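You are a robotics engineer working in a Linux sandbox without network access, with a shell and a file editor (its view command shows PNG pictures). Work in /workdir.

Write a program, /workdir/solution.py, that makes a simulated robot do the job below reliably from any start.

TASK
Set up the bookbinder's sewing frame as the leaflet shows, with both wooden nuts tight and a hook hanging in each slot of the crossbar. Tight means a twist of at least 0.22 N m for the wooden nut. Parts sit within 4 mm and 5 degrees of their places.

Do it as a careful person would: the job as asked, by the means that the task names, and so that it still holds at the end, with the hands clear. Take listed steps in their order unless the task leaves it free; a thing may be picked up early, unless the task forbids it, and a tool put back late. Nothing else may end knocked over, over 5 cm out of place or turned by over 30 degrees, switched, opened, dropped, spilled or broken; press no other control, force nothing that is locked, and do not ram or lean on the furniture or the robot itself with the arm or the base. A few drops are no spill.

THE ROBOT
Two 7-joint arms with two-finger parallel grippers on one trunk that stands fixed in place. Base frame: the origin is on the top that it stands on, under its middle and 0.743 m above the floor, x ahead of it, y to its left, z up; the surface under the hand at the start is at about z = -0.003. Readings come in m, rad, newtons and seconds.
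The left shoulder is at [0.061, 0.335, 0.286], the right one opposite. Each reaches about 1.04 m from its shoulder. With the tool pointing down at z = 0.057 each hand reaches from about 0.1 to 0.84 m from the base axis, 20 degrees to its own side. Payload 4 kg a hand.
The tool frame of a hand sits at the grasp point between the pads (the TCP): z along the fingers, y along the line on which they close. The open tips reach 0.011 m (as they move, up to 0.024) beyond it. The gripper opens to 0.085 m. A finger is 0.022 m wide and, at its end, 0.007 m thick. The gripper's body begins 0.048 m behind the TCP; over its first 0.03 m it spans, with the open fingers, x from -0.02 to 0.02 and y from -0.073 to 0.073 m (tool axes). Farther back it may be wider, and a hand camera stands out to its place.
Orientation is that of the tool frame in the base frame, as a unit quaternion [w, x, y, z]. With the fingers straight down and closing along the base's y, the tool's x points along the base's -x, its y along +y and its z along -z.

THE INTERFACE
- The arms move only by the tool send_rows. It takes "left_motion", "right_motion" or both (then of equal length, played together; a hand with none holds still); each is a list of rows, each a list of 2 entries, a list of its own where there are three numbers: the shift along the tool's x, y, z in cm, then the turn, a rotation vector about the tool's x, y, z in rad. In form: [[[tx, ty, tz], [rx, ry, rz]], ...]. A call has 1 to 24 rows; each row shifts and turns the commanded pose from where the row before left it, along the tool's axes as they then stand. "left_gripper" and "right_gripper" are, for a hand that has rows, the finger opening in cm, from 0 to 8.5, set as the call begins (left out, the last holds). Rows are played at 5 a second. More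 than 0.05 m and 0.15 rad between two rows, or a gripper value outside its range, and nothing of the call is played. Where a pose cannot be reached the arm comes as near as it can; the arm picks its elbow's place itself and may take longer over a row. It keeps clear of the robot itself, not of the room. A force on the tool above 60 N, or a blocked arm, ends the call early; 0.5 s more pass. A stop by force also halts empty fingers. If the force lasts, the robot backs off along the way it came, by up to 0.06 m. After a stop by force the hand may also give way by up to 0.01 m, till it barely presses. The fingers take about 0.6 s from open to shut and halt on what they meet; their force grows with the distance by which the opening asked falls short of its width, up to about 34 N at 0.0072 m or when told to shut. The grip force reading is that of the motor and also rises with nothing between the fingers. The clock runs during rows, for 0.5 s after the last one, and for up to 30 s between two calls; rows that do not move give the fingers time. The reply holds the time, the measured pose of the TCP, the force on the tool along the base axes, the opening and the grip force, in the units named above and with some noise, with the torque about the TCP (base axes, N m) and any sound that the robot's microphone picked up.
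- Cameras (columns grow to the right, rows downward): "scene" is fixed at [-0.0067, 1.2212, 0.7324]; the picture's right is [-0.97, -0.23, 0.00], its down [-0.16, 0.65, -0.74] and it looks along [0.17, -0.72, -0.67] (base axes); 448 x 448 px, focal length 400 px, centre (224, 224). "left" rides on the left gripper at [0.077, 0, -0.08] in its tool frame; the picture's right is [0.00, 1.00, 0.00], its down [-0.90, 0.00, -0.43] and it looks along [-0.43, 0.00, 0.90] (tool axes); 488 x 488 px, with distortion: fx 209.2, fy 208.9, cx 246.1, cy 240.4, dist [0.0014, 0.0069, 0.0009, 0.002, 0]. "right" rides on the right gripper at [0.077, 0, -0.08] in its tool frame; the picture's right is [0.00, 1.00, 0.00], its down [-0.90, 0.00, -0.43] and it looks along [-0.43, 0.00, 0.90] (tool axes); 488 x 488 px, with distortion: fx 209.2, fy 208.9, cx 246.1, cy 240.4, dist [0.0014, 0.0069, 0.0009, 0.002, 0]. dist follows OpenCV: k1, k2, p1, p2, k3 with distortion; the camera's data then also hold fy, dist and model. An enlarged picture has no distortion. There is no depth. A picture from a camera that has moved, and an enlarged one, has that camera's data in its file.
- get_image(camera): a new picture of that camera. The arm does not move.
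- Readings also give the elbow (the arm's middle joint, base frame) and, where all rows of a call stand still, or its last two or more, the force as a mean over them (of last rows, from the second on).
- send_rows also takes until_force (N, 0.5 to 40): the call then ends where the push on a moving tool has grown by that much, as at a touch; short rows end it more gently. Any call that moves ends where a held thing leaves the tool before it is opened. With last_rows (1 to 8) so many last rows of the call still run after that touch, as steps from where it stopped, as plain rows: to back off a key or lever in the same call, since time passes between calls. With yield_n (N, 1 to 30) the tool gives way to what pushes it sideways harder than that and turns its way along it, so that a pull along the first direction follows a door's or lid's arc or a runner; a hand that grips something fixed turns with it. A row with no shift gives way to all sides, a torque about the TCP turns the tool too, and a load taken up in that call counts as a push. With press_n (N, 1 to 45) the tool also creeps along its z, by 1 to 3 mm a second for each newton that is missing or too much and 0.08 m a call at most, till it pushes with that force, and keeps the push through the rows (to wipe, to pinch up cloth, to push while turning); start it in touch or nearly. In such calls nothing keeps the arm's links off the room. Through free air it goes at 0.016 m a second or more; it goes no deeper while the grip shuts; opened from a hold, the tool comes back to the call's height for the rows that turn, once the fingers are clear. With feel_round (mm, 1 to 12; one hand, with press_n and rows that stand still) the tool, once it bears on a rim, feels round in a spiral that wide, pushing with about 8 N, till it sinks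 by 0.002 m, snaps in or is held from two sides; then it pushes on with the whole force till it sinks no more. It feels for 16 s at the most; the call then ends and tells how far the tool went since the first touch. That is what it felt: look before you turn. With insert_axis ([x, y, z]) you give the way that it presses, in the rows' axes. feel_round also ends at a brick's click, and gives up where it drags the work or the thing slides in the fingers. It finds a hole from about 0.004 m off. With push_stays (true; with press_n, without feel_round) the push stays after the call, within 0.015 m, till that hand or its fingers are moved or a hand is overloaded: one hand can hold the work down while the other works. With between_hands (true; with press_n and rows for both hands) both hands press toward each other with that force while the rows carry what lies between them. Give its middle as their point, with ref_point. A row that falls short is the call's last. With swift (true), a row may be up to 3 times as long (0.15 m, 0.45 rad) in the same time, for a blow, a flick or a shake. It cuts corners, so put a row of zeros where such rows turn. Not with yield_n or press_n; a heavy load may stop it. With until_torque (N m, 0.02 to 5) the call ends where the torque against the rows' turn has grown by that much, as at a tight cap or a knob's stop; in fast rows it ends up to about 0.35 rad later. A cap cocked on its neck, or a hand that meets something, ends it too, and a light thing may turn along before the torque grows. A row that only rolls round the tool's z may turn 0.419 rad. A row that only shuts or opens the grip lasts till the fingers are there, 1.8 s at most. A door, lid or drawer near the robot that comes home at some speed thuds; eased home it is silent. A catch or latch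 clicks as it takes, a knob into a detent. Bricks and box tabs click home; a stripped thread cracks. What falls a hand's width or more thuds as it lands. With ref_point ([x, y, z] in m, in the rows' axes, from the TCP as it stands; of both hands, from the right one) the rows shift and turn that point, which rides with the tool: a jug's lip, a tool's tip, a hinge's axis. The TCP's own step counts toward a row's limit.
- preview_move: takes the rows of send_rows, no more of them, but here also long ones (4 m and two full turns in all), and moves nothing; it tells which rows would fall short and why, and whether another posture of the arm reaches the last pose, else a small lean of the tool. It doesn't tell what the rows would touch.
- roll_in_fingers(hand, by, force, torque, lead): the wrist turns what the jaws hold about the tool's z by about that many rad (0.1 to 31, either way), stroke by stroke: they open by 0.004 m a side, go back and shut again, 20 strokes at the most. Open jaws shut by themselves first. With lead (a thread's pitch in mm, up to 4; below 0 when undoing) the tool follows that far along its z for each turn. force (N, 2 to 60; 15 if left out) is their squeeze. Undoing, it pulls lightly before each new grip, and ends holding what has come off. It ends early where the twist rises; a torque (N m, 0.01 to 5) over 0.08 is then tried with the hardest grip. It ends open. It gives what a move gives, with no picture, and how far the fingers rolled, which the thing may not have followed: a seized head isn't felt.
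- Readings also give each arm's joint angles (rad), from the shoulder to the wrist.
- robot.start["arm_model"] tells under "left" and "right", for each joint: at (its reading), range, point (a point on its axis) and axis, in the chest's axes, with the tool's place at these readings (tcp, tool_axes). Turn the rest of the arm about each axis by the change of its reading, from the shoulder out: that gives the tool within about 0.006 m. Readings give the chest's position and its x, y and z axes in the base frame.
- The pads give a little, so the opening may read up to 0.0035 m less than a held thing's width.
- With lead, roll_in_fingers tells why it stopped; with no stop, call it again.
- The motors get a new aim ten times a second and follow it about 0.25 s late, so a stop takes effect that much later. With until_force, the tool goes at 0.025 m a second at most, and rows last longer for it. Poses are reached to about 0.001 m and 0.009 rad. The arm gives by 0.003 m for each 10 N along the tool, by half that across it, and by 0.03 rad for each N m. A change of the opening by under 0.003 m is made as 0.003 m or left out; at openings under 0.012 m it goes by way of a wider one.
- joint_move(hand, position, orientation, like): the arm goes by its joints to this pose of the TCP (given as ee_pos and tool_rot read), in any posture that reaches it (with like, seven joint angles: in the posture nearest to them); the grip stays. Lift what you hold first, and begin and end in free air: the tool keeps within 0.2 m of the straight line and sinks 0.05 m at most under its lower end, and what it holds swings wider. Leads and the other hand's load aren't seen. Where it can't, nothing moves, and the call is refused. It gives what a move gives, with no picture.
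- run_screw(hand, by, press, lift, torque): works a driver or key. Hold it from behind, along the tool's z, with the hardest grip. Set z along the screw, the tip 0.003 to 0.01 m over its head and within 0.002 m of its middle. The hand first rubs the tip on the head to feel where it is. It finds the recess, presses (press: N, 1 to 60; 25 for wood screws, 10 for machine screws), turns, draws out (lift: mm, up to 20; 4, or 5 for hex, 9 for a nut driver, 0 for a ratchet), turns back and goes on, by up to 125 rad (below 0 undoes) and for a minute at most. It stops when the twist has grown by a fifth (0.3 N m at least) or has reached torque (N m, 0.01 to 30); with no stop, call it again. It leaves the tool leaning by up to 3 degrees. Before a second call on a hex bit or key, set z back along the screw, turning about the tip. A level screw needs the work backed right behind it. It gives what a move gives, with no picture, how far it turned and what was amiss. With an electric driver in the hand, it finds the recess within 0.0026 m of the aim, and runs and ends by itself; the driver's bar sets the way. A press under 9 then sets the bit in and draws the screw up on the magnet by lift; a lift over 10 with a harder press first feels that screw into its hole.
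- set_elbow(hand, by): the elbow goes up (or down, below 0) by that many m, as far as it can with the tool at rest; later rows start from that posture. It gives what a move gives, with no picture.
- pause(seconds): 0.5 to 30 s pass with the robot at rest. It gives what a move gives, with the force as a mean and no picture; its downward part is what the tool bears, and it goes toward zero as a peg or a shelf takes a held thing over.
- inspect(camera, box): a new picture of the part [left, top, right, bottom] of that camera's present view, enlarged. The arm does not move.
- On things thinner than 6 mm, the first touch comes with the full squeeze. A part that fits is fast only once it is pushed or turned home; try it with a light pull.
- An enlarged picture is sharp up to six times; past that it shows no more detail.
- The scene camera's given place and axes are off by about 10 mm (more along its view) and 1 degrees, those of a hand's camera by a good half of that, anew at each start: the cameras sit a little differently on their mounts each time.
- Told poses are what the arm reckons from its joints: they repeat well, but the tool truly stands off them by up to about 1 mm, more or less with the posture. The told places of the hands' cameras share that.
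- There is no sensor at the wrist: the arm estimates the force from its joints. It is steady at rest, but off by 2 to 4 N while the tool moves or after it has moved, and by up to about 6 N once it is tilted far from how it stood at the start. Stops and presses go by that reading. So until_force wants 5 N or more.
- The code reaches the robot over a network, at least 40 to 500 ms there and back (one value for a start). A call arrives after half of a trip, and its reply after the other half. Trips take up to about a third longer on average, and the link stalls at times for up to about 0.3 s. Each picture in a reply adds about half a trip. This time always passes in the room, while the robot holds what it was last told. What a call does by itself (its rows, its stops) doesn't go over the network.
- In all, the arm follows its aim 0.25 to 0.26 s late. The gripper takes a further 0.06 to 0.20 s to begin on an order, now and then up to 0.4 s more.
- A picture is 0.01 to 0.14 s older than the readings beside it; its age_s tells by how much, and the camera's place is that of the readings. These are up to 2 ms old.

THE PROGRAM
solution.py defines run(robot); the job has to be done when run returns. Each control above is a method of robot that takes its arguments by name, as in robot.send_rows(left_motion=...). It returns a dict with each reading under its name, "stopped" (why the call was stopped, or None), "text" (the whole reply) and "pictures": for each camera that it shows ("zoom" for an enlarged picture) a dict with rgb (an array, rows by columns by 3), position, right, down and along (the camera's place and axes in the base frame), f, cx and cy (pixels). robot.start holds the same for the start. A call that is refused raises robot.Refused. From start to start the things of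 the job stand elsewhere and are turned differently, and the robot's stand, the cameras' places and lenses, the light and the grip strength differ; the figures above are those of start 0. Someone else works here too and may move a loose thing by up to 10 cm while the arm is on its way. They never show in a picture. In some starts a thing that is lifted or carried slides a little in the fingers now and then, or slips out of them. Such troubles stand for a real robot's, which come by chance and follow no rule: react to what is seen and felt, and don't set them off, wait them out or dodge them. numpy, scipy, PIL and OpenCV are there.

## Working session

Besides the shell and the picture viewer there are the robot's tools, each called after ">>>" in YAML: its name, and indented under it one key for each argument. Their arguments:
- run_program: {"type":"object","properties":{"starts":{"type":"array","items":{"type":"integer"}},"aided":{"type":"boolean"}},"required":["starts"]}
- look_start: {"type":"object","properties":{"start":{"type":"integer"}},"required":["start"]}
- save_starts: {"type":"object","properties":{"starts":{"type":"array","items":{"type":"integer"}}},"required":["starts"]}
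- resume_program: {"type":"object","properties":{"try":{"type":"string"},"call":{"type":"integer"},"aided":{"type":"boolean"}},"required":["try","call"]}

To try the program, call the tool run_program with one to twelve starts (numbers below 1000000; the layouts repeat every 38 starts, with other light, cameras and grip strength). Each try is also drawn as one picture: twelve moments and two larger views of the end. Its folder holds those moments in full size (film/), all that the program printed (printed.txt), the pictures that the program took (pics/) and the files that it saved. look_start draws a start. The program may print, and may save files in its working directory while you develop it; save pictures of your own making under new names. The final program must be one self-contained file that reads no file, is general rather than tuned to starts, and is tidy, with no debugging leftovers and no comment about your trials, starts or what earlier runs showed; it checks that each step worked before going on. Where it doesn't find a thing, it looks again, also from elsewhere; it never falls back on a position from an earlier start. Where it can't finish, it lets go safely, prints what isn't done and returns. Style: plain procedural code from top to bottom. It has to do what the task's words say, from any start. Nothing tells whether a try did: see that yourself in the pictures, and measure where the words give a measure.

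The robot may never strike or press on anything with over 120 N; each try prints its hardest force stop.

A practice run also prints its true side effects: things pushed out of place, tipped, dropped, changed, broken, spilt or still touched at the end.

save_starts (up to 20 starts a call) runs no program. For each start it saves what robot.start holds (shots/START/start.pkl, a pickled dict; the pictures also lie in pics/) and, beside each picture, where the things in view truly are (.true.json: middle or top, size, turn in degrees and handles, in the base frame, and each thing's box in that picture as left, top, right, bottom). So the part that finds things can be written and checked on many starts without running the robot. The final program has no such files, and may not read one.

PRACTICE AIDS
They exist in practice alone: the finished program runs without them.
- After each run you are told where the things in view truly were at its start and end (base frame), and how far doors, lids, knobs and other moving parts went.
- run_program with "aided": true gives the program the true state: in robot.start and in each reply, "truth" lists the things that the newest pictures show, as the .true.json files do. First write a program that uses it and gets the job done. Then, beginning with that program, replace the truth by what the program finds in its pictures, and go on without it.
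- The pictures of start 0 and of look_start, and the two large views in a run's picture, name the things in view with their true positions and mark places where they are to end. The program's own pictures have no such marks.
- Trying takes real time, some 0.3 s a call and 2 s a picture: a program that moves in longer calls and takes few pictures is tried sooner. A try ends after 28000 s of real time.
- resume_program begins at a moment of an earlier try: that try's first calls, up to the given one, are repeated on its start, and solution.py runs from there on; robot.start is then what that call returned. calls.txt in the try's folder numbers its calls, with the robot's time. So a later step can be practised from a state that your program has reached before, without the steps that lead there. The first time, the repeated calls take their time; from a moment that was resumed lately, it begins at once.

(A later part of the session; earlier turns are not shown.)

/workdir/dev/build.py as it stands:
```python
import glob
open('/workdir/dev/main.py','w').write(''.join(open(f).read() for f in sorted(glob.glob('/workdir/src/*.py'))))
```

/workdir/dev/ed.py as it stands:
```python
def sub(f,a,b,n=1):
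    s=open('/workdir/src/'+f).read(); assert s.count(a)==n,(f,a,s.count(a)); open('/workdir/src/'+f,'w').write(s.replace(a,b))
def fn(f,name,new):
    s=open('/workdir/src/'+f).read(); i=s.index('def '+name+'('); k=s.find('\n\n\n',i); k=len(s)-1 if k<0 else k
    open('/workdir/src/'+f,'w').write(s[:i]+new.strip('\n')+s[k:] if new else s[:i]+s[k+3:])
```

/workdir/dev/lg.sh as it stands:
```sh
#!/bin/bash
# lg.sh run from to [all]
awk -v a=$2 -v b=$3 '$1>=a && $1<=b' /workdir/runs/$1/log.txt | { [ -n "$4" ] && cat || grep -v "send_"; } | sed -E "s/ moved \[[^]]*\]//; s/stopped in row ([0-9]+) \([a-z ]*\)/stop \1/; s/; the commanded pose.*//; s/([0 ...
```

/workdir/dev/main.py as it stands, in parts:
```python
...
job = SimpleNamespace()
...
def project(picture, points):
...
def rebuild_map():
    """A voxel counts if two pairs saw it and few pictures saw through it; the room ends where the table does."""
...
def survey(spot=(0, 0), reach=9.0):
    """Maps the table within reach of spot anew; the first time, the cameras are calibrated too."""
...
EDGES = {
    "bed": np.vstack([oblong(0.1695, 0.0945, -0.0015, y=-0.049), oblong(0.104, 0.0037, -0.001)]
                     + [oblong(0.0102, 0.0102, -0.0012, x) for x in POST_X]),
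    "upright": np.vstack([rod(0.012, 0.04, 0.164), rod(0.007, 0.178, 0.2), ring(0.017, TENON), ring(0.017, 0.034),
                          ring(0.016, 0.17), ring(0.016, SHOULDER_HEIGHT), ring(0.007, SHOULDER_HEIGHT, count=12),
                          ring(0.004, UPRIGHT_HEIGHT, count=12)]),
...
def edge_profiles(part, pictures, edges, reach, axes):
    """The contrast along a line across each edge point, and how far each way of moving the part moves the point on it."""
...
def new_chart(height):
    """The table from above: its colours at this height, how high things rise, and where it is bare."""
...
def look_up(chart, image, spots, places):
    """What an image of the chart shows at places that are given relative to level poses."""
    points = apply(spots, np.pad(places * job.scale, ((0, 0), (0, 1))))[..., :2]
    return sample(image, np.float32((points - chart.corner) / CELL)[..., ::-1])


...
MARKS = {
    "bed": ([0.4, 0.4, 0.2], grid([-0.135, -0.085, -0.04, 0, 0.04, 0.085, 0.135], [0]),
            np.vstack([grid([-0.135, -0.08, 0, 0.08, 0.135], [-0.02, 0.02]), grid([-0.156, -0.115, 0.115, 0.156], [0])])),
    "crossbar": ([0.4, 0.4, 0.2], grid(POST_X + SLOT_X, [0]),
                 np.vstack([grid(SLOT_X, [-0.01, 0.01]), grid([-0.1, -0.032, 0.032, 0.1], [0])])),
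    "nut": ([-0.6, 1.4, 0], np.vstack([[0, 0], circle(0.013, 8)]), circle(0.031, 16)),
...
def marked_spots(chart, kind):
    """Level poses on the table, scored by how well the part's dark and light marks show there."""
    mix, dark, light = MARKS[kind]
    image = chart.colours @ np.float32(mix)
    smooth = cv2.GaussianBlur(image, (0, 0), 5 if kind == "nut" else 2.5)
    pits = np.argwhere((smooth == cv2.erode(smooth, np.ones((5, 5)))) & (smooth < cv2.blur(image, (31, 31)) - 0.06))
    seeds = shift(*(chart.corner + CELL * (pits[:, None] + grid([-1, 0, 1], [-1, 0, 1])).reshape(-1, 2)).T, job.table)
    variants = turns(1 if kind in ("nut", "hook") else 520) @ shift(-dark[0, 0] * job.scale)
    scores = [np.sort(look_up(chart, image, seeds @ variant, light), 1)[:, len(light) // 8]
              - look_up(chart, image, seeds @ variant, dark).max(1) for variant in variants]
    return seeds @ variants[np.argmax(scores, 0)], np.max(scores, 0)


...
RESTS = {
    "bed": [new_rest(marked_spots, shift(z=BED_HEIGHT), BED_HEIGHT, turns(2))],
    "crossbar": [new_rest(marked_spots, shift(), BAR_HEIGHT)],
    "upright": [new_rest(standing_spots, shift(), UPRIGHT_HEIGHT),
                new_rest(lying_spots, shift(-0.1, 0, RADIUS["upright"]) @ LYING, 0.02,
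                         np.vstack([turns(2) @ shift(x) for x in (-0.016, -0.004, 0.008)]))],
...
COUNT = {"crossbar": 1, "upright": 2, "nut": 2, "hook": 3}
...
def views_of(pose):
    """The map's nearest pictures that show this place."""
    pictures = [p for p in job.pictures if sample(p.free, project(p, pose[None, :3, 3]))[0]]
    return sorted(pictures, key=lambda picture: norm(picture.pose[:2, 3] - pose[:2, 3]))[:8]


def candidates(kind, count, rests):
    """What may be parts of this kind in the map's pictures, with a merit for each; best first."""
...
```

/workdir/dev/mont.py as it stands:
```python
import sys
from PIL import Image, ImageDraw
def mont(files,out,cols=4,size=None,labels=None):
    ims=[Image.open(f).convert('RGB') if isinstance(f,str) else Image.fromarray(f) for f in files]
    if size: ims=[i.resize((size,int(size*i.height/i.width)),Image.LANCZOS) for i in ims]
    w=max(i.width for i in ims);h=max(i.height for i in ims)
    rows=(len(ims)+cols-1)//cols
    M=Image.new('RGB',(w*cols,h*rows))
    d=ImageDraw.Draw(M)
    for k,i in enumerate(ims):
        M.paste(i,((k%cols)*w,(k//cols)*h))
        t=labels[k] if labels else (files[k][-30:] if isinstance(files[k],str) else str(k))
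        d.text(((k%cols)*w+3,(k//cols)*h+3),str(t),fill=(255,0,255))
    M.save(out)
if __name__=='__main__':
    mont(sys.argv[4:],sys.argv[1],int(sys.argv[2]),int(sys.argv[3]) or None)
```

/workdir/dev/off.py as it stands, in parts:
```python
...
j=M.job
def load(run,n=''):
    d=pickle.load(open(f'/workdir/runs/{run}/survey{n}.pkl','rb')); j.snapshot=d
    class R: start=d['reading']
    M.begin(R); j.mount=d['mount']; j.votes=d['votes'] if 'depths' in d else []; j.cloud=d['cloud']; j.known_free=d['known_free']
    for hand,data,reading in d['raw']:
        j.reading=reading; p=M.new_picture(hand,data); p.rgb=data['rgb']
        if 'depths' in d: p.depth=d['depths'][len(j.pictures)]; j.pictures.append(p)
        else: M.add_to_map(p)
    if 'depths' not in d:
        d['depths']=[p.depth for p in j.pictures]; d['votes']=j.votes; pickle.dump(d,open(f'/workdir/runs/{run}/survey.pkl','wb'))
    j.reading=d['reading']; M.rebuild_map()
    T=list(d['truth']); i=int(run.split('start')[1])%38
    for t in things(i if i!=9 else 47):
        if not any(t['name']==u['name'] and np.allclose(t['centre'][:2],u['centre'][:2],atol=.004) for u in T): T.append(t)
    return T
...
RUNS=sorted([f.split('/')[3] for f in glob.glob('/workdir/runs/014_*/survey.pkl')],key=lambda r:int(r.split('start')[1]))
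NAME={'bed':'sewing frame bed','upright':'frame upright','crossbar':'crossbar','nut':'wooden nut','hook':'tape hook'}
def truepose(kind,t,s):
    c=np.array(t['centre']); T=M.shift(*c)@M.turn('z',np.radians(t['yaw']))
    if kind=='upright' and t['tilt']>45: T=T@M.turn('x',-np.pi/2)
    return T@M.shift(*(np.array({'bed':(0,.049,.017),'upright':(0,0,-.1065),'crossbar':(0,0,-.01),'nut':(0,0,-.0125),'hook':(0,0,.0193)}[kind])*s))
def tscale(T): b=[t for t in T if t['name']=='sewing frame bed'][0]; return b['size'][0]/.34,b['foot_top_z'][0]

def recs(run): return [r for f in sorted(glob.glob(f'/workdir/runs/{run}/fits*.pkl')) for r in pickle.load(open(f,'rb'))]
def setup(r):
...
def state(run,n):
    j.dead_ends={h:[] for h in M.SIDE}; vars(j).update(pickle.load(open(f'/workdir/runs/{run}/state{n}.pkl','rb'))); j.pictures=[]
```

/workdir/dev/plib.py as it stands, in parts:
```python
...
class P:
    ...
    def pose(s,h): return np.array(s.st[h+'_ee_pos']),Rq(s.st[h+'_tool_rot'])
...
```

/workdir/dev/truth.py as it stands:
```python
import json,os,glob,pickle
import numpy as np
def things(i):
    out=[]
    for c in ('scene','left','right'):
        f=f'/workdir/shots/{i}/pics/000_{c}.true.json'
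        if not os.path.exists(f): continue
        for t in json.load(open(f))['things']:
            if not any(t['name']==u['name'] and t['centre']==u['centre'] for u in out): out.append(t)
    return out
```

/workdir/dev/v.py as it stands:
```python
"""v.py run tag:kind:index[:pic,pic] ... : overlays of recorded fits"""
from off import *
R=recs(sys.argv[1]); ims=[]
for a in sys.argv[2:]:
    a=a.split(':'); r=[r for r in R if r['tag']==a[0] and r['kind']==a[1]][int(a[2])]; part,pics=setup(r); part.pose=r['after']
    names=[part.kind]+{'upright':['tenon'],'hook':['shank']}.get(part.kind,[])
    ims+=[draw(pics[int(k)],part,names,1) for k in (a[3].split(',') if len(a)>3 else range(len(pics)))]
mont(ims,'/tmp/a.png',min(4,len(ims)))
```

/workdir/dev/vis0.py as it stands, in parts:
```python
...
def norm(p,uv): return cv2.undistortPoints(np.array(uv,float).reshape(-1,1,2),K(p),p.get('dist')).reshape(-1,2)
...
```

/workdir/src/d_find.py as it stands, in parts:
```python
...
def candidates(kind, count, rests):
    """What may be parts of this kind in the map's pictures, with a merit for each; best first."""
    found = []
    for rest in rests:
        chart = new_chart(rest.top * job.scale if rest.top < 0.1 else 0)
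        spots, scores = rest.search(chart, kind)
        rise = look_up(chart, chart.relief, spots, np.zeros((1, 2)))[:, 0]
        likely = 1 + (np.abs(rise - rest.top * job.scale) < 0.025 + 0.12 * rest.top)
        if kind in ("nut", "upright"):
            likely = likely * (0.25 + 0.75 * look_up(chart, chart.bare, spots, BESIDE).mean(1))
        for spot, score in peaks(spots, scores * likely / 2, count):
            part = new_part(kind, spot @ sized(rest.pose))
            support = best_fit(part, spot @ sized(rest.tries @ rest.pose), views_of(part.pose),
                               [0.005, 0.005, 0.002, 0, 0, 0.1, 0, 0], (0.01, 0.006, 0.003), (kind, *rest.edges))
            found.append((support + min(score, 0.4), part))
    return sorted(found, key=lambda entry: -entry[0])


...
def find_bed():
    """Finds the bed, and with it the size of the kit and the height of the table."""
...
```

```bash
cd /workdir/dev; ./lg.sh 030_start5 0 280 | head -40; ./lg.sh 030_start5 790 1000 | head -20; python - <<'E'
from off import *
T=load('030_start5'); print([(t['name'],t['centre']) for t in T])
j.scale,j.table=tscale(T); M.rebuild_map()
ch=M.new_chart(.022); im=np.uint8(np.clip(150*np.exp(ch.colours),0,255)); cv2.imwrite('/tmp/a.png',im[::-1,::-1,::-1]); print(im.shape,ch.corner)
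for m,p in M.candidates('nut',12,M.RESTS['nut']): print('%.2f'%m,p.pose[:3,3])
E
```

```text
 0.0 > survey
 149.0 stock scale 1.0316 table -8.8 bed at [352. 447. 9.] err [ 0.8 0.4 -0.2] yaw -0.1 tilt 0.0/0
 149.0 found crossbar at [596. 531. 1.] err [ 0.7 0.2 -0.5] yaw -0.0 tilt 0.0/0
 149.0 found upright at [734. 511. 100.] err [ 0.5 -0.3 0.4] yaw 15.0 tilt 0.0/0
 149.0 found upright at [780. 706. 101.] err [1. 0.5 0.5] yaw 43.0 tilt 0.0/0
 149.0 found nut at [472. 749. 5.] err [0.9 0.8 0.5] yaw -0.0 tilt 0.0/0
 149.0 found hook at [125. 130. 49.] err [ 0. 0.7 -0.4] yaw -1.1 tilt 0.0/0
 149.0 found hook at [183. 227. 50.] err [0.8 0.4 1.1] yaw 0.5 tilt 0.0/0
 149.0 found hook at [154. 179. 49.] err [-0.4 0.7 0.4] yaw 1.4 tilt 0.0/0
 149.0 suspect 1 nut 42 at [1126. 1102. 5.] err [534.9 385.8 0.9] yaw -0.1 tilt 0.0/0
 149.0 suspect 1 nut 42 at [1086. 1054. 7.] err [495.4 337.8 2.7] yaw 0.4 tilt 0.0/0
 149.0 suspect 1 nut 42 at [1045. 998. 5.] err [454.4 282.1 1.1] yaw -0.0 tilt 0.0/0
 149.0 > look_at nut 
 149.0 rest nut sup 0.00 at [1126. 1102. 5.] err [534.9 385.8 0.9] yaw 0.0 tilt 0.0/0
 149.0 > look_at nut 
 149.0 rest nut sup 0.00 at [1086. 1054. 7.] err [495.4 337.8 2.7] yaw 0.0 tilt 0.0/0
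 149.0 > look_at nut 
 149.0 rest nut sup 0.00 at [1045. 998. 5.] err [454.4 282.1 1.1] yaw 0.0 tilt 0.0/0
 149.0 > look_at nut 
 196.5 rest nut sup 0.43 at [878. 623. -3.] err [286.7 -93.2 -6.6] yaw -0.4 tilt 86.9/0
 196.5 > pick_up upright upright
 215.3 rest upright sup 0.85 at [734. 511. 100.] err [-0.3 -0.5 -0.1] yaw -1.4 tilt 0.0/0
 222.4 rest upright sup 0.87 at [734. 510. 100.] err [-0.3 -0.6 -0.1] yaw 0.3 tilt 0.0/0
 227.8 < pick_up left tilt -26
 227.8 > put_down left upright
 241.1 held upright sup 0.81 at [247. 342. 179.] err [-0.5 -0.4 -1.8] yaw 0.5 tilt 0.1/0
 241.1 base bed sup 0.93 at [350. 448. 8.] err [-0.8 0.8 -1.2] yaw -0.2 tilt 0.0/0
 255.8 < lower short -1.1
 266.3 rest upright sup 0.90 at [245. 343. 108.] err [ 0.3 0.4 -1.3] yaw -0.2 tilt 0.0/0
 266.3 > pick_up upright upright
 279.0 rest upright sup 0.86 at [780. 706. 100.] err [ 0.7 0.1 -0.3] yaw -0.0 tilt 0.0/0
 926.0 suspect 4 nut 42 at [842. 820. 9.] err [251.4 103.8 5.3] yaw 0.4 tilt 0.0/0
 926.0 suspect 4 nut 42 at [591. 716. 4.] err [ 0.3 -0.1 -0.1] yaw -0.0 tilt 0.0/0
 926.0 suspect 4 nut 42 at [585. 589. 9.] err [ -6.2 -126.8 5.4] yaw -0.5 tilt 0.0/0
 926.0 > look_at nut 
 950.3 rest nut sup 0.35 at [848. 822. 10.] err [257.4 105.8 6.4] yaw 0.1 tilt 51.2/0
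 950.3 > look_at nut 
 963.5 rest nut sup 0.67 at [591. 716. 3.] err [-0.1 -0.1 -0.8] yaw 0.0 tilt 0.3/0
 963.5 > pick_up nut nut
 980.4 rest nut sup 0.67 at [472. 749. 4.] err [ 0.5 0.7 -0.4] yaw -0.0 tilt 0.0/0
 987.6 rest nut sup 0.75 at [471. 749. 4.] err [ 0.1 0.8 -0.4] yaw -0.0 tilt 0.0/0
 992.4 < pick_up left tilt -0
 992.4 > put_down left nut
[('sewing frame bed', [0.351, 0.447, 0.009]), ('frame upright', [0.734, 0.511, 0.1]), ('frame upright', [0.779, 0.706, 0.1]), ('crossbar', [0.595, 0.531, 0.002]), ('tape hook', [0.182, 0.227, 0.049]), ('tape hook', [0.154, 0.178, 0.049]), ('tape hook', [0.125, 0.129, 0.049]), ('wooden nut', [0.471, 0.748, 0.004]), ('wooden nut', [0.591, 0.716, 0.004]), ('leaflet', [0.576, 0.185, 0.128]), ('letter o type', [0.161, -0.021, 0.008]), ('letter p type', [0.134, -0.055, 0.008]), ('leaflet', [0.175, -0.462, 0.128]), ('hook stand', [0.154, 0.178, 0.03]), ('letter a type', [0.122, 0.01, 0.008]), ('upright stand', [0.649, 0.648, 0.008]), ('letter r type', [0.107, -0.09, 0.008])]
(760, 840, 3) [-0.24 -0.48]
1.11 [ 0.4719  0.7487 -0.0083]
0.66 [ 1.1274  1.1043 -0.0085]
0.57 [ 1.0454  0.9982 -0.0079]
0.55 [ 1.0898  1.052  -0.0071]
0.54 [ 0.871   0.6289 -0.008 ]
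0.47 [ 0.1115  0.3755 -0.0087]
0.46 [ 1.0699  1.1478 -0.0086]
0.38 [ 0.609  -0.1354 -0.0085]
0.33 [ 0.3575  0.587  -0.0091]
0.30 [ 0.6834  0.6729 -0.0092]
0.30 [ 0.6268  0.606  -0.009 ]
0.26 [ 0.2457  0.3446 -0.0099]
```

View /tmp/a.png

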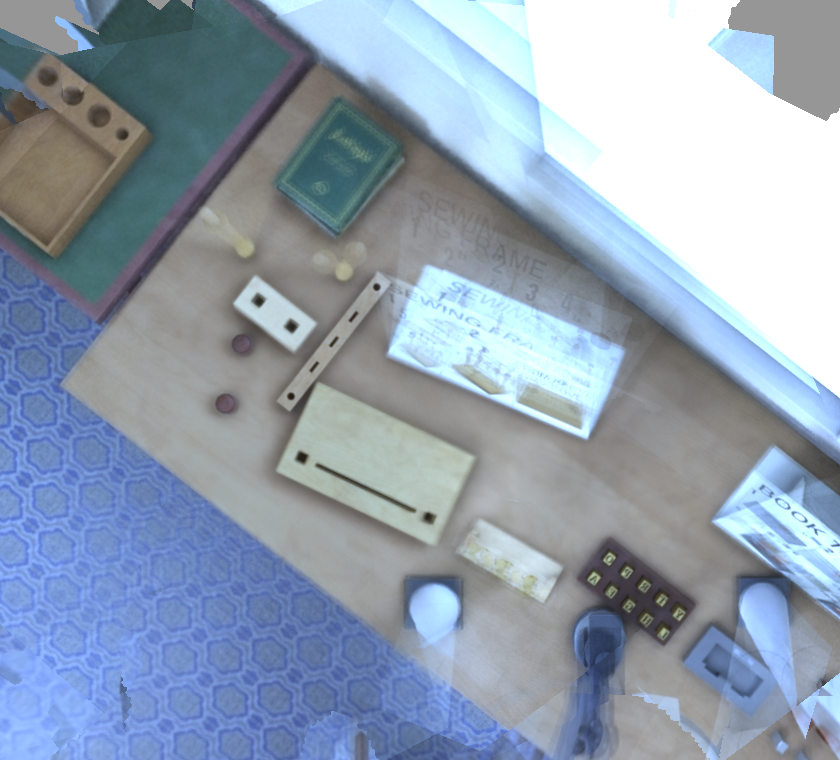

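```bash
cd /workdir/dev; python - <<'E'
from off import *
from numpy.linalg import norm
T=load('030_start5')
j.scale,j.table=tscale(T); M.rebuild_map()
ch=M.new_chart(.022); spots,scores=M.marked_spots(ch,'nut')
rise = M.look_up(ch, ch.relief, spots, np.zeros((1, 2)))[:, 0]; bare=M.look_up(ch, ch.bare, spots, M.BESIDE).mean(1)
for c in [(.591,.716),(.471,.748),(1.127,1.104),(.871,.629)]:
    d=norm(spots[:,:2,3]-c,axis=1); k=np.where(d<.012,scores,-9).argmax(); print(c,d.min(),d[k],scores[k],rise[k],bare[k])
image = ch.colours @ np.float32(M.MARKS['nut'][0]); smooth=cv2.GaussianBlur(image,(0,0),5)
i,k=((np.array([.591,.716])-ch.corner)/.002).astype(int); print(image[i-20:i+21:4,k-20:k+21:4].round(2)); print((smooth-cv2.blur(image,(31,31)))[i,k])
E
```

```text
(0.591, 0.716) 0.001000000000000112 0.0036055512754639926 -0.018782377 0.029 1.0
(0.471, 0.748) 0.0010000000000000009 0.004123105625617665 0.3796427 0.029 1.0
(1.127, 1.104) 0.0029999999999998916 0.004999999999999893 0.35657123 -1.0 0.0
(0.871, 0.629) 0.0014142135623729393 0.003162277660168242 0.056350708 0.059 0.5
[[-0.03 -0.02 -0.04 -0.04 -0.05 -0.05 -0.03 -0.01  0.01  0.02  0.02]
 [-0.04 -0.06 -0.07 -0.09 -0.11 -0.12 -0.09 -0.06 -0.04 -0.01  0.01]
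 [-0.05 -0.07 -0.11 -0.21 -0.31 -0.3  -0.24 -0.17 -0.12 -0.04 -0.01]
 [-0.08 -0.13 -0.24 -0.48 -0.63 -0.67 -0.49 -0.3  -0.2  -0.12 -0.05]
 [-0.16 -0.2  -0.38 -0.62 -0.54 -0.52 -0.54 -0.54 -0.25 -0.16 -0.08]
 [-0.25 -0.31 -0.45 -0.47 -0.48 -0.56 -0.56 -0.68 -0.27 -0.18 -0.1 ]
 [-0.37 -0.39 -0.48 -0.56 -0.5  -0.67 -0.66 -0.67 -0.22 -0.16 -0.08]
 [-0.48 -0.48 -0.51 -0.52 -0.64 -0.68 -0.7  -0.17 -0.14 -0.08 -0.05]
 [-0.59 -0.56 -0.51 -0.5  -0.43 -0.28 -0.17 -0.12 -0.09 -0.04 -0.02]
 [-0.25 -0.63 -0.56 -0.51 -0.43 -0.3  -0.17 -0.1  -0.06 -0.03 -0.  ]
 [ 0.28 -0.05 -0.54 -0.55 -0.43 -0.35 -0.22 -0.13 -0.09 -0.05 -0.02]]
-0.16553047
```

```bash
cd /workdir/dev; cat par.sh; cat > m1.py <<'E'
from off import *
from numpy.linalg import norm
import inspect
src=inspect.getsource(M.marked_spots)
V={'q8':src,'lowmean':src.replace('[:, len(light) // 8]','[:, 1:len(light) * 3 // 4].mean(1)')}
k0,n=int(sys.argv[1]),2
for run in RUNS[k0::n]:
    T=load(run); j.scale,j.table=tscale(T); M.rebuild_map(); out=run[4:]
    for kind in('nut','hook'):
      for name,s in V.items():
        exec(s,M.__dict__)
        C=M.candidates(kind,M.COUNT[kind]+5,M.RESTS[kind][:1]); ts=[t['centre'] for t in T if t['name']==NAME[kind]]
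        d=np.array([[norm(p.pose[:2,3]-t[:2]) for t in ts] for m,p in C]); ms=np.array([m for m,p in C])
        out+=' | '+' '.join('%.2f'%x for x in sorted(ms[d.min(1)<.012],reverse=True)).ljust(5*M.COUNT[kind])+'/%.2f'%ms[d.min(1)>=.012].max(initial=0)
    print(out,flush=True)
E
export OMP_NUM_THREADS=1 OPENBLAS_NUM_THREADS=1; (python m1.py 0 > /tmp/m0.txt 2>&1 &  sleep 3; python m1.py 1 > /tmp/m1.txt 2>&1; wait); cat /tmp/m0.txt /tmp/m1.txt
```

```text
#!/bin/bash
export OMP_NUM_THREADS=1 OPENBLAS_NUM_THREADS=1; f=$1; shift; python $f 0 "$@" > /tmp/o0 2>&1 & sleep 1.5; python $f 1 "$@" > /tmp/o1 2>&1; wait; cat /tmp/o0 /tmp/o1
start2 | 1.18 0.88 /0.64 | 1.18 0.88 /0.64 | 1.20 1.06 1.01 /0.54 | 1.20 1.06 1.01 /0.54
start4 | 1.14 1.11 /0.58 | 1.14 1.11 /0.58 | 1.21 1.07 1.01 /0.69 | 1.21 1.07 1.01 /0.69
start7 | 1.19 1.19 /0.86 | 1.19 1.19 /0.86 | 1.12 1.11 1.10 /0.62 | 1.12 1.11 1.10 /0.62
start13 | 1.13 1.12 /0.92 | 1.13 1.12 /0.92 | 1.22 1.21 1.20 /0.63 | 1.22 1.21 1.20 /0.63
start17 | 1.16 1.07 /0.55 | 1.16 1.07 /0.55 | 1.20 1.19 1.17 /0.67 | 1.20 1.19 1.17 /0.67
start26 | 1.18 1.15 /0.78 | 1.18 1.15 /0.78 | 1.09 1.08 1.05 /0.74 | 1.09 1.08 1.05 /0.74
start3 | 1.19 1.17 /0.67 | 1.19 1.17 /0.67 | 1.14 1.10 1.09 /0.67 | 1.14 1.10 1.09 /0.67
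start5 | 1.11 0.78 /0.57 | 1.11 0.78 /0.57 | 1.15 1.14 1.08 /0.62 | 1.15 1.14 1.08 /0.62
start8 | 1.18 1.07 /0.61 | 1.18 1.07 /0.61 | 1.20 1.19 1.16 /0.62 | 1.20 1.19 1.16 /0.62
start14 | 1.18 1.16 /0.75 | 1.18 1.16 /0.75 | 1.19 1.19 1.13 /0.78 | 1.19 1.19 1.13 /0.78
start24 | 1.15 1.14 /0.56 | 1.15 1.14 /0.56 | 1.13 1.06 1.06 /0.50 | 1.13 1.06 1.06 /0.50
start36 | 1.16 1.14 /0.62 | 1.16 1.14 /0.62 | 1.16 1.10 1.10 /0.54 | 1.16 1.10 1.10 /0.54
```

```bash
cd /workdir/dev; python - <<'E'
import re
s=open('off.py').read()
s=re.sub(r"RUNS=sorted.*","RUNS=sorted({int(f.split('/')[3].split('start')[1]):f.split('/')[3] for f in sorted(glob.glob('/workdir/runs/*/survey.pkl')) if f.split('/')[3]>'014'}.values(),key=lambda r:int(r.split('start')[1]))",s)
open('off.py','w').write(s)
s=open('m1.py').read().replace("exec(s,M.__dict__)","exec(s,M.__dict__); M.RESTS[kind][0].search=M.marked_spots"); open('m1.py','w').write(s)
E
time ./par.sh m1.py
```

```text
start0 | 1.17 1.15 /0.60 | 1.17 1.15 /0.64 | 1.13 1.13 1.12 /0.59 | 1.13 1.12 1.12 /0.65
start2 | 1.19 1.10 /0.57 | 1.20 1.15 /0.60 | 1.16 1.09 1.03 /0.54 | 1.17 1.09 1.09 /0.61
start4 | 1.14 1.12 /0.79 | 1.18 1.14 /0.63 | 1.21 1.09 1.01 /0.69 | 1.22 1.13 1.02 /0.76
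start6 | 1.19 1.18 /0.87 | 1.19 1.18 /0.87 | 1.16 1.15 1.15 /0.64 | 1.16 1.15 1.15 /0.68
start8 | 1.18 1.07 /0.61 | 1.19 1.12 /0.66 | 1.20 1.19 1.16 /0.62 | 1.21 1.19 1.19 /0.65
start10 | 1.15 1.06 /0.48 | 1.15 1.13 /0.57 | 1.21 1.21 1.20 /0.78 | 1.21 1.21 1.20 /0.82
start13 | 1.14 1.08 /1.03 | 1.16 1.13 /1.03 | 1.23 1.21 1.19 /0.59 | 1.23 1.21 1.19 /0.79
start15 | 1.18 1.08 /1.05 | 1.17 1.15 /1.03 | 1.17 1.09 1.06 /0.71 | 1.17 1.08 1.06 /0.79
start17 | 1.16 1.07 /0.55 | 1.21 1.07 /0.69 | 1.20 1.19 1.17 /0.67 | 1.19 1.19 1.17 /0.71
start19 | 1.27 1.22 /0.80 | 1.27 1.22 /0.81 | 1.17 1.15 1.12 /0.65 | 1.18 1.15 1.13 /0.66
start21 | 1.21 1.11 /0.68 | 1.21 1.18 /0.73 | 1.15 1.14 1.08 /0.65 | 1.15 1.14 1.08 /0.60
start24 | 1.15 1.14 /0.56 | 1.17 1.13 /0.63 | 1.13 1.06 1.06 /0.50 | 1.14 1.07 1.07 /0.59
start26 | 1.18 1.15 /0.78 | 1.18 1.15 /0.78 | 1.09 1.08 1.05 /0.74 | 1.14 1.12 1.11 /0.89
start28 | 1.24 1.22 /0.90 | 1.24 1.20 /0.59 | 1.20 1.17 1.13 /0.58 | 1.20 1.17 1.13 /0.63
start30 | 1.20 1.17 /0.52 | 1.20 1.17 /0.65 | 1.14 1.13 1.12 /0.55 | 1.16 1.15 1.12 /0.78
start32 | 1.17 1.12 /0.80 | 1.17 1.13 /0.81 | 1.25 1.25 1.23 /0.68 | 1.26 1.25 1.23 /0.75
start34 | 1.25 1.23 /0.53 | 1.25 1.23 /0.57 | 1.21 1.21 1.20 /0.56 | 1.21 1.21 1.20 /0.67
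start36 | 1.16 1.14 /0.62 | 1.18 1.16 /0.64 | 1.16 1.10 1.10 /0.54 | 1.16 1.10 1.10 /0.65
start1 | 1.16 1.15 /0.52 | 1.16 1.15 /0.55 | 1.10 1.10 1.05 /0.61 | 1.16 1.14 1.11 /0.68
start3 | 1.22 1.17 /0.69 | 1.21 1.17 /0.70 | 1.17 1.09 1.08 /0.58 | 1.17 1.09 1.08 /0.81
start5 | 1.11      /0.66 | 1.14 0.90 /0.61 | 1.13 1.12 1.08 /0.64 | 1.13 1.12 1.08 /0.66
start7 | 1.22 1.18 /0.82 | 1.22 1.18 /0.88 | 1.12 1.10 1.07 /0.51 | 1.13 1.10 1.09 /0.69
start9 | 1.19 1.11 /0.51 | 1.21 1.11 /0.62 | 1.17 1.16 1.13 /0.56 | 1.17 1.16 1.13 /0.59
start12 | 1.17 1.16 /0.56 | 1.17 1.16 /0.55 | 1.22 1.19 1.18 /0.71 | 1.22 1.20 1.19 /0.89
start14 | 1.18 1.16 /0.75 | 1.17 1.15 /0.54 | 1.19 1.19 1.13 /0.78 | 1.19 1.19 1.13 /0.82
start16 | 0.78 0.78 /0.62 | 0.90      /0.72 | 1.17 1.17 1.12 /0.53 | 1.18 1.17 1.13 /0.60
start18 | 1.28 1.19 /0.78 | 1.29 1.20 /0.62 | 1.15 1.13 1.11 /0.62 | 1.15 1.13 1.11 /0.66
start20 | 1.16 1.03 /0.59 | 1.16 1.14 /0.63 | 1.23 1.21 1.20 /0.57 | 1.23 1.21 1.20 /0.62
start22 | 1.14 1.06 /0.46 | 1.14 1.10 /0.60 | 1.24 1.21 1.19 /0.60 | 1.23 1.21 1.19 /0.62
start25 | 1.21 1.20 /0.51 | 1.21 1.20 /0.54 | 1.22 1.19 1.18 /0.66 | 1.22 1.19 1.18 /0.65
start27 | 1.17 1.10 /0.60 | 1.16 1.15 /0.61 | 1.20 1.19 1.15 /0.62 | 1.20 1.19 1.15 /0.70
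start29 | 1.17 0.97 /0.77 | 1.16 1.04 /0.78 | 1.23 1.18 1.17 /0.57 | 1.23 1.18 1.17 /0.75
start31 | 1.22 1.16 /0.48 | 1.23 1.16 /0.67 | 1.20 1.20 1.19 /0.68 | 1.20 1.19 1.19 /0.77
start33 | 1.18 1.16 /0.81 | 1.18 1.15 /0.82 | 1.10 1.10 1.09 /0.58 | 1.12 1.12 1.11 /0.70
start35 | 1.18 1.14 /0.91 | 1.22 1.19 /0.94 | 1.13 1.12 1.11 /0.78 | 1.15 1.15 1.14 /0.80
start37 | 1.17 1.10 /0.75 | 1.18 1.17 /0.79 | 1.14 1.09 1.08 /0.45 | 1.14 1.09 1.08 /0.53
real	6m32.640s
user	12m35.896s
sys	0m13.105s
```

```bash
cd /workdir/dev; python - <<'E'
from off import *
from numpy.linalg import norm
ims=[]
for run in [r for r in RUNS if r.split('start')[1] in('16','13','15','35','28','6')]:
    T=load(run); j.scale,j.table=tscale(T); M.rebuild_map(); ts=[t['centre'] for t in T if t['name']==NAME['nut']]
    ch=M.new_chart(.022); spots,scores=M.marked_spots(ch,'nut')
    rise = M.look_up(ch, ch.relief, spots, np.zeros((1, 2)))[:, 0]; bare=M.look_up(ch, ch.bare, spots, M.BESIDE).mean(1)
    for m,p in M.candidates('nut',7,M.RESTS['nut'])[:3]:
        d=norm(spots[:,:2,3]-p.pose[:2,3],axis=1); k=np.where(d<.012,scores,-9).argmax(); e=min(norm(p.pose[:2,3]-t[:2]) for t in ts)
        print(run,'%.2f'%m,p.pose[:3,3],'%.3f'%e,scores[k],rise[k],bare[k])
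        v=M.views_of(p.pose)[0]; c=M.project(v,p.pose[:3,3]); ims.append(cv2.resize(cv2.getRectSubPix(v.rgb,(80,80),tuple(map(float,c))),None,fx=3,fy=3))
mont(ims,'/tmp/a.png',6)
E
```

```text
018_start6 1.19 [ 0.1545  0.8277 -0.0056] 0.001 0.70577323 0.025 1.0
018_start6 1.18 [ 0.4017  0.84   -0.0053] 0.001 0.714639 0.025 1.0
018_start6 0.87 [ 0.4405  1.2843 -0.0033] 0.446 0.42148542 0.045 0.0
030_start13 1.14 [ 0.1034  0.1321 -0.0055] 0.002 0.5636946 0.025 1.0
030_start13 1.08 [ 0.3377  0.4299 -0.0057] 0.001 0.32799602 0.015 1.0
030_start13 1.03 [ 0.3031 -1.0628 -0.0037] 1.213 0.42906225 0.025 1.0
029_start15 1.18 [ 0.1832  0.3914 -0.0054] 0.001 0.50196415 0.016 1.0
029_start15 1.08 [ 0.2265  0.278  -0.0048] 0.001 0.3947711 0.026 0.8333333
029_start15 1.05 [ 0.3695 -1.1104 -0.0058] 1.396 0.4816856 0.026 1.0
022_start16 0.78 [ 0.8153  0.7078 -0.0064] 0.004 -0.32852507 0.0 0.0
022_start16 0.78 [ 0.6828  0.6196 -0.0081] 0.001 -0.011842936 0.027 0.8333333
022_start16 0.62 [ 0.1066  0.3718 -0.0065] 0.627 0.14435667 -0.003 0.6666667
025_start28 1.24 [ 0.5794  0.4177 -0.0101] 0.002 0.5193852 0.02 1.0
025_start28 1.22 [ 0.6091  0.7647 -0.0104] 0.001 0.52664983 0.02 1.0
025_start28 0.90 [ 1.0897  0.9394 -0.0082] 0.510 0.33427736 -1.0 0.0
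029_start35 1.18 [ 0.4543  0.1177 -0.0071] 0.001 0.33138818 0.027 1.0
029_start35 1.14 [ 0.1933  0.3747 -0.0077] 0.002 0.3364838 0.037 1.0
029_start35 0.91 [ 0.416  -1.118  -0.0055] 1.236 0.25068095 0.017 1.0
```

View /tmp/a.png

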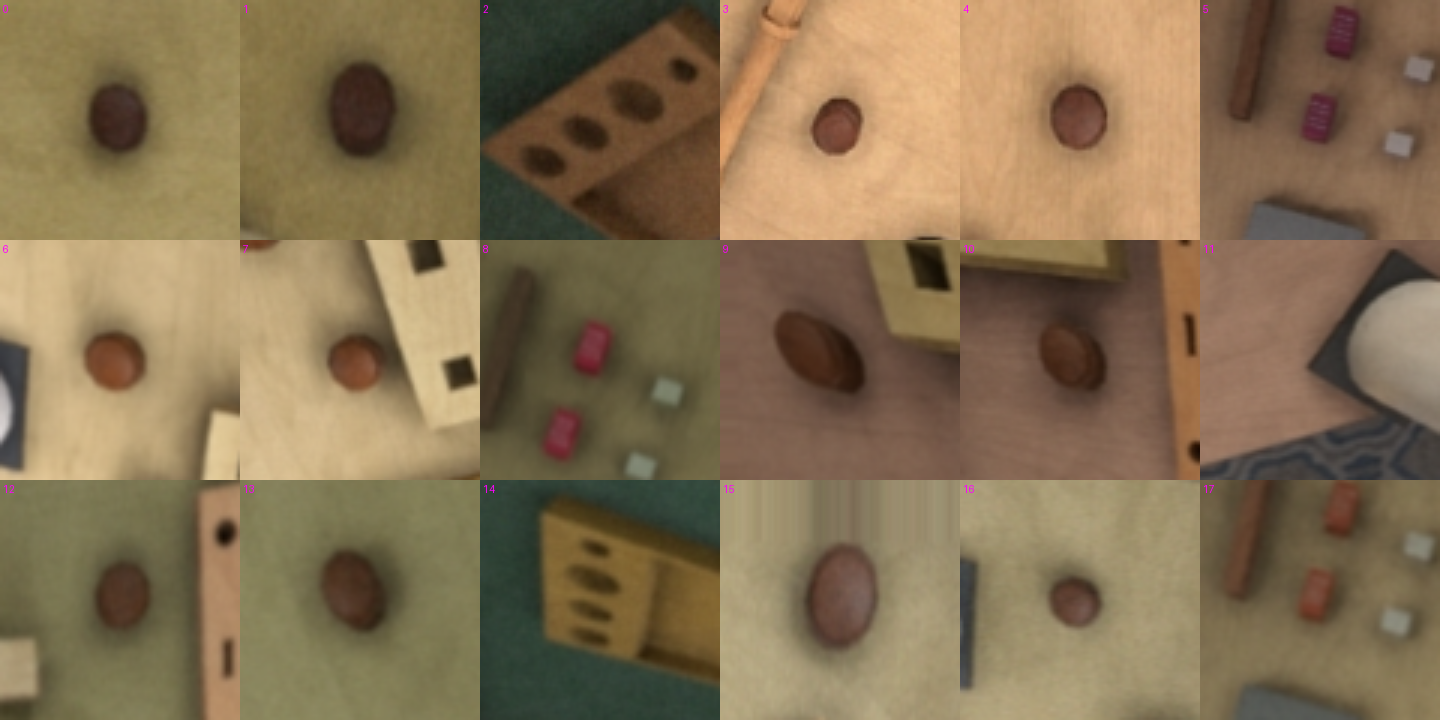

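```bash
cd /workdir/dev; python - <<'E'
from truth import things
import numpy as np
D={}
for i in range(38):
    T=things(i if i!=9 else 47); b=[t for t in T if t['name']=='sewing frame bed']
    for t in T:
        if b and t['name'] in('wooden nut','frame upright','crossbar','tape hook'): D.setdefault(t['name'],[]).append(np.linalg.norm(np.subtract(t['centre'],b[0]['centre'])[:2]))
for k,v in D.items(): print(k,len(v),np.percentile(v,[50,90,97,100]).round(2))
from ed import *
sub('d_find.py','''[:, len(light) // 8]
''','''[:, 1:len(light) // 2].mean(1)
''')
sub('d_find.py','''        if kind in ("nut", "upright"):
            likely''','''        if job.bed:
            likely = likely * np.interp(norm((spots - job.bed.pose)[:, :2, 3], axis=1), [0.7, 1.1], [1, 0.2])
        if kind in ("nut", "upright"):
            likely''')
E
cat > m1.py <<'E'
from off import *
from numpy.linalg import norm
for run in RUNS[int(sys.argv[1])::2]:
    T=load(run); M.find_bed(); s,z=tscale(T); out=run[4:]+' bed %.3f %.1f'%(j.scale/s,1000*norm((j.bed.pose-truepose('bed',[t for t in T if t['name']==NAME['bed']][0],s))[:3,3]))
    for kind in M.COUNT:
        C=M.candidates(kind,M.COUNT[kind]+5,M.RESTS[kind][:1]); ts=[t['centre'] for t in T if t['name']==NAME[kind]]
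        d=np.array([[norm(p.pose[:2,3]-t[:2]) for t in ts] for m,p in C]); ms=np.array([m for m,p in C])
        out+=' | '+' '.join('%.2f'%x for x in sorted(ms[d.min(1)<.012],reverse=True)[:M.COUNT[kind]]).ljust(5*M.COUNT[kind])+'/%.2f'%ms[d.min(1)>=.012].max(initial=0)
    print(out,flush=True)
E
(time ./par.sh m1.py) > /tmp/m1.out 2>&1 &
```

```text
frame upright 75 [0.38 0.5  0.52 0.55]
crossbar 38 [0.24 0.3  0.38 0.41]
tape hook 113 [0.3  0.38 0.4  0.44]
wooden nut 76 [0.36 0.54 0.56 0.58]
```

```bash
cd /workdir/dev; ./lg.sh 030_start5 1556 1740 a | head -40; ./lg.sh 030_start13 1473 2150 | head -50
```

```text
1556.8 send_ l {'left_gripper': 0} p [0.3259, 0.2165, 0.2524] F [-0.1, 1.0, 0.5] M [0.08, -0.12, 0.1] w 0.0 
1556.8 !! put_down the hook slipped out of the fingers state 3
1559.1 send_ l {'left_gripper': 8.5} p [0.3259, 0.2164, 0.2524] F [-0.2, 0.9, 0.5] M [0.08, -0.14, 0.09] w 0.0848 
1561.2 send_ r {'right_gripper': 8.5} p [0.3599, -0.3297, 0.46] F [-0.8, -0.3, -0.7] M [0.07, -0.15, 0.02] w 0.0852 
1561.2 > seek hook
1561.2 > survey 
1647.1 suspect 5 hook 42 at [300. 133. 1.] err [0.3 0.5 3.3] yaw -90.0 tilt 90.0/82
1647.1 suspect 5 hook 42 at [280. 120. -27.] err [-19.6 -12.4 -24.8] yaw -9.4 tilt 0.0/82
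1647.1 suspect 5 hook 42 at [323. 148. -27.] err [ 22.6 15.9 -24.8] yaw 10.4 tilt 0.0/82
1647.1 > look_at hook 
1684.6 rest hook sup 0.85 at [300. 133. -3.] err [-0.3 1.1 -0.9] yaw 0.1 tilt 82.1/82
1684.6 > pick_up hook hook
1696.5 joint r {} p [0.3723, -0.3548, 0.4076] F [-0.7, -0.8, 1.1] M [0.14, -0.08, -0.09] w 0.0852 stopped (right hand): the arm was blocked
1696.5 !! pick_up the right arm was stopped: stopped (right hand): the arm was blocked
1697.4 send_ l {} p [0.0813, 0.6292, 0.4205] F [0.7, 1.5, -0.9] M [-0.04, 0.08, 0.04] w 0.0848 ['stops so far: 1']
1698.2 send_ l {'left_gripper': 8.5} p [0.0813, 0.6292, 0.4204] F [0.7, 1.4, -0.7] M [-0.03, 0.09, 0.04] w 0.0848 ['stops so far: 1']
1699.8 send_ r {} p [0.373, -0.3547, 0.4769] F [-0.4, -0.6, 0.6] M [0.12, -0.1, -0.02] w 0.0852 ['stops so far: 1']
1700.7 send_ r {'right_gripper': 8.5} p [0.3734, -0.3547, 0.477] F [0.2, -1.4, -0.2] M [0.2, 0.04, 0.02] w 0.0852 ['stops so far: 1']
1700.7 > pick_up hook hook
1703.8 joint r {} p [0.4895, -0.1967, 0.4994] F [0.7, -2.9, 1.3] M [0.49, 0.08, -0.01] w 0.0852 ['stops so far: 1']
1705.6 joint r {} p [0.4896, -0.1972, 0.4203] F [1.1, -1.8, 1.1] M [0.35, 0.23, 0.05] w 0.0852 ['stops so far: 1']
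1708.7 joint l {} p [0.254, 0.5374, 0.3532] F [-0.1, 1.5, 0.4] M [-0.2, -0.07, 0.0] w 0.0848 ['stops so far: 1']
1712.1 joint l {} p [0.3125, 0.3695, 0.2925] F [-0.2, 1.4, 1.5] M [-0.19, 0.02, 0.13] w 0.0848 ['stops so far: 1']
1715.2 joint l {} p [0.2528, 0.2281, 0.2382] F [0.8, 2.5, 1.2] M [-0.31, 0.22, 0.12] w 0.0848 ['stops so far: 1']
1716.8 joint l {} p [0.2528, 0.2284, 0.1685] F [1.3, 0.6, 0.6] M [0.03, 0.15, 0.21] w 0.0848 ['stops so far: 1']
1719.5 send_ l {} p [0.183, 0.2238, 0.1685] F [0.7, 1.8, 0.3] M [-0.13, 0.03, -0.05] w 0.0848 ['stops so far: 1']
1720.6 rest hook sup 0.89 at [182. 228. 49.] err [ 0. 0.6 -0.2] yaw -0.1 tilt 0.0/0
1722.9 send_ l {'left_gripper': 3.6632} p [0.1826, 0.2237, 0.1671] F [0.5, 1.5, 1.3] M [-0.2, 0.12, 0.06] w 0.0364 ['stops so far: 1']
1726.5 send_ l {'until_force': 7} p [0.1824, 0.2239, 0.0961] F [0.0, 1.4, 0.3] M [0.0, -0.08, 0.29] w 0.0364 ['stops so far: 1']
1727.7 rest hook sup 0.99 at [182. 228. 49.] err [ 0.2 0.6 -0.2] yaw -0.1 tilt 0.0/0
1729.6 send_ l {'left_gripper': 0} p [0.1825, 0.2237, 0.0963] F [0.1, 1.5, 0.0] M [-0.03, -0.09, 0.27] w 0.0192 ['stops so far: 1']
1732.2 send_ l {} p [0.1826, 0.224, 0.1872] F [-0.1, 0.5, -1.5] M [-0.04, -0.02, -0.11] w 0.0192 ['stops so far: 1']
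1732.2 < pick_up left tilt -17
1732.2 > put_down left hook
1736.5 joint l {} p [0.1828, 0.2239, 0.4201] F [0.1, 0.2, -1.5] M [0.27, 0.18, -0.04] w 0.0192 ['stops so far: 1']
1736.5 TEST DROP hook [182.6 227.9 391.7]
1738.0 send_ l {'left_gripper': 8.5} p [0.1827, 0.2244, 0.4202] F [0.0, 0.2, -0.5] M [0.2, 0.2, -0.02] w 0.0848 ['heard: thud', 'stops so far: 1']
1739.4 send_ l {'left_gripper': 0} p [0.1828, 0.2243, 0.4201] F [0.2, 0.0, -0.6] M [0.23, 0.22, -0.02] w 0.0 ['stops so far: 1']
1739.4 !! put_down the hook slipped out of the fingers state 5
1473.0 > seek hook
1473.0 > survey 
1542.7 suspect 2 hook 42 at [ 243. -154. 14.] err [ 21.7 5.9 -21. ] yaw 81.6 tilt 0.0/82
1542.7 suspect 2 hook 42 at [ 209. -157. 14.] err [-12.3 2.5 -21. ] yaw 32.3 tilt 0.0/82
1542.7 suspect 2 hook 42 at [ 409. -186. 14.] err [ 32.9 8.4 -162. ] yaw -20.2 tilt 0.0/0
1542.7 > look_at hook 
1575.5 rest hook sup 0.08 at [ 258. -130. 41.] err [37.4 29.7 6.5] yaw -41.3 tilt 95.4/82
1575.5 > look_at hook 
1585.8 rest hook sup 0.78 at [ 196. -173. 24.] err [-25.1 -12.5 -11.4] yaw -29.1 tilt 47.5/82
1585.8 > pick_up hook hook
1602.7 rest hook sup 0.54 at [ 188. -175. 22.] err [-33.2 -15. -12.6] yaw 0.6 tilt 45.6/82
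1610.6 rest hook sup 0.48 at [ 190. -174. 22.] err [-30.7 -14.3 -12.6] yaw -46.9 tilt 45.5/82
1610.6 !! pick_up the hook is not between the fingers state 4
1616.1 > pick_up hook hook
1653.6 rest hook sup 0.53 at [ 184. -181. 21.] err [-37. -20.8 -14. ] yaw -77.0 tilt 45.6/82
1663.3 rest hook sup 0.47 at [ 182. -184. 17.] err [-39.2 -24.5 -17.7] yaw 72.6 tilt 45.5/82
1663.3 !! pick_up the hook is not where it was state 5
1668.6 > seek hook
1668.6 > survey 
1737.1 suspect 3 hook 42 at [ 292. -499. -15.] err [ 70.5 -339. -50.2] yaw 67.0 tilt 0.0/82
1737.1 suspect 3 hook 42 at [310. 93. -21.] err [ 88.8 252.7 -56.2] yaw 8.8 tilt 0.0/82
1737.1 suspect 3 hook 42 at [420. 153. -21.] err [199. 312.6 -55.9] yaw -6.5 tilt 0.0/82
1737.1 > look_at hook 
1758.1 rest hook sup 0.35 at [ 295. -474. 32.] err [ 43.9 -278. -143.9] yaw -63.8 tilt 130.7/0
1758.1 > look_at hook 
1781.1 rest hook sup 0.02 at [320. 117. 4.] err [ 99.2 277.2 -30.7] yaw 49.4 tilt 93.6/82
1781.1 > look_at hook 
1802.6 rest hook sup 0.03 at [441. 170. 2.] err [220.3 329.7 -32.5] yaw 36.4 tilt 84.9/82
1802.6 > look_at hook 
1815.1 rest hook sup 0.03 at [352. 325. 5.] err [130.8 484.5 -29.8] yaw 87.0 tilt 94.3/82
1815.1 !! seek one hook is not to be seen state 6
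1823.6 > seek hook
1823.6 > survey
2096.4 suspect 4 hook 42 at [ 223. -198. 14.] err [ 1.8 -38.1 -21. ] yaw 34.8 tilt 0.0/82
2096.4 suspect 4 hook 42 at [ 409. -180. 14.] err [ 33.4 14.5 -161.9] yaw -34.8 tilt 0.0/0
2096.4 suspect 4 hook 42 at [ 247. -155. 14.] err [ 26. 4.8 -21. ] yaw -60.5 tilt 0.0/82
2096.4 > look_at hook 
2143.6 rest hook sup 0.52 at [ 223. -168. 46.] err [ 2.4 -8.3 11.1] yaw 40.0 tilt 100.3/82
2143.6 > spare_seat hook hook
2143.6 !! spare_seat no grasp takes the hook to its place state 7
```

```bash
cd /workdir/dev; awk '$0 ~ /16[89][0-9]\./' ../runs/030_start5/calls.txt | cut -c1-260 | head -12; python - <<'E'
from off import *
state('030_start5',4); print(j.reading['right_joint angles'],j.reading['left_joint angles'],j.reading['right_elbow'],j.dead_ends); print(j.reading['text'][-400:])
R=[r for r in recs('030_start13') if r['tag']=='rest' and r['kind']=='hook']
for n,r in enumerate(R[8:],8):
    if not r['pictures']: continue
    part,pics=setup(r); part.pose=r['after']; print(n,r['support'],[len(M.edge_profiles(part,[p],np.vstack([M.EDGES['hook'],M.EDGES['shank']]),.001,np.eye(4))[0]) for p in pics])
E
python v.py 030_start13 rest:hook:9:1,3 rest:hook:10:1,3  rest:hook:-1:0,1,2,3
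```

```text
789 1680.8 s joint_move
790 1681.9 s pause
791 1682.0 s get_image
792 1682.2 s inspect
793 1683.5 s send_rows
794 1684.6 s pause
795 1684.8 s get_image
796 1685.0 s inspect
797 1694.3 s joint_move
798 1696.5 s joint_move
799 1697.4 s send_rows
800 1698.2 s send_rows
[-0.007, 0.0, 0.079, 1.538, -0.002, 1.609, 2.417] [-1.419, -0.037, 0.082, 1.532, 0.002, 1.644, 0.003] [0.0602, -0.3351, 0.7071] {'left': [], 'right': [array([-2.8938,  0.599 ,  0.    ,  2.3023,  0.8066,  1.0559,  0.2212]), array([-0.007,  0.   ,  0.079,  1.538, -0.002,  1.609,  2.417])]}
.0852
right_finger_force: 0.0
right_joint angles: [-0.007, 0.0, 0.079, 1.538, -0.002, 1.609, 2.417]
right_elbow: [0.0602, -0.3351, 0.7071]
the right forearm leant on something, up to 43 N
chest position: [-0.0001, -0.0, 0.2858]
chest axes: [[1.0, -0.0001, 0.0], [0.0001, 1.0, 0.0], [0.0, 0.0, 1.0]]
stops so far: 1
stopped (right hand): the arm was blocked; the commanded pose is now the measured one
8 0.07874015748031496 [7, 4, 61, 54]
9 0.7777777777777778 [9, 9, 0, 0]
10 0.5357142857142857 [53, 53, 47, 47]
11 0.4818181818181818 [55, 55]
12 0.5303030303030303 [51, 51, 47, 47]
13 0.4666666666666667 [23, 23, 45, 45]
14 0.35267857142857145 [55, 55, 58, 58]
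15 0.021834061135371178 [67, 49, 65, 50]
16 0.03409090909090909 [66, 66, 66, 66]
17 0.026200873362445413 [63, 52, 65, 52]
18 0.5169491525423728 [51, 51, 10, 10]
```

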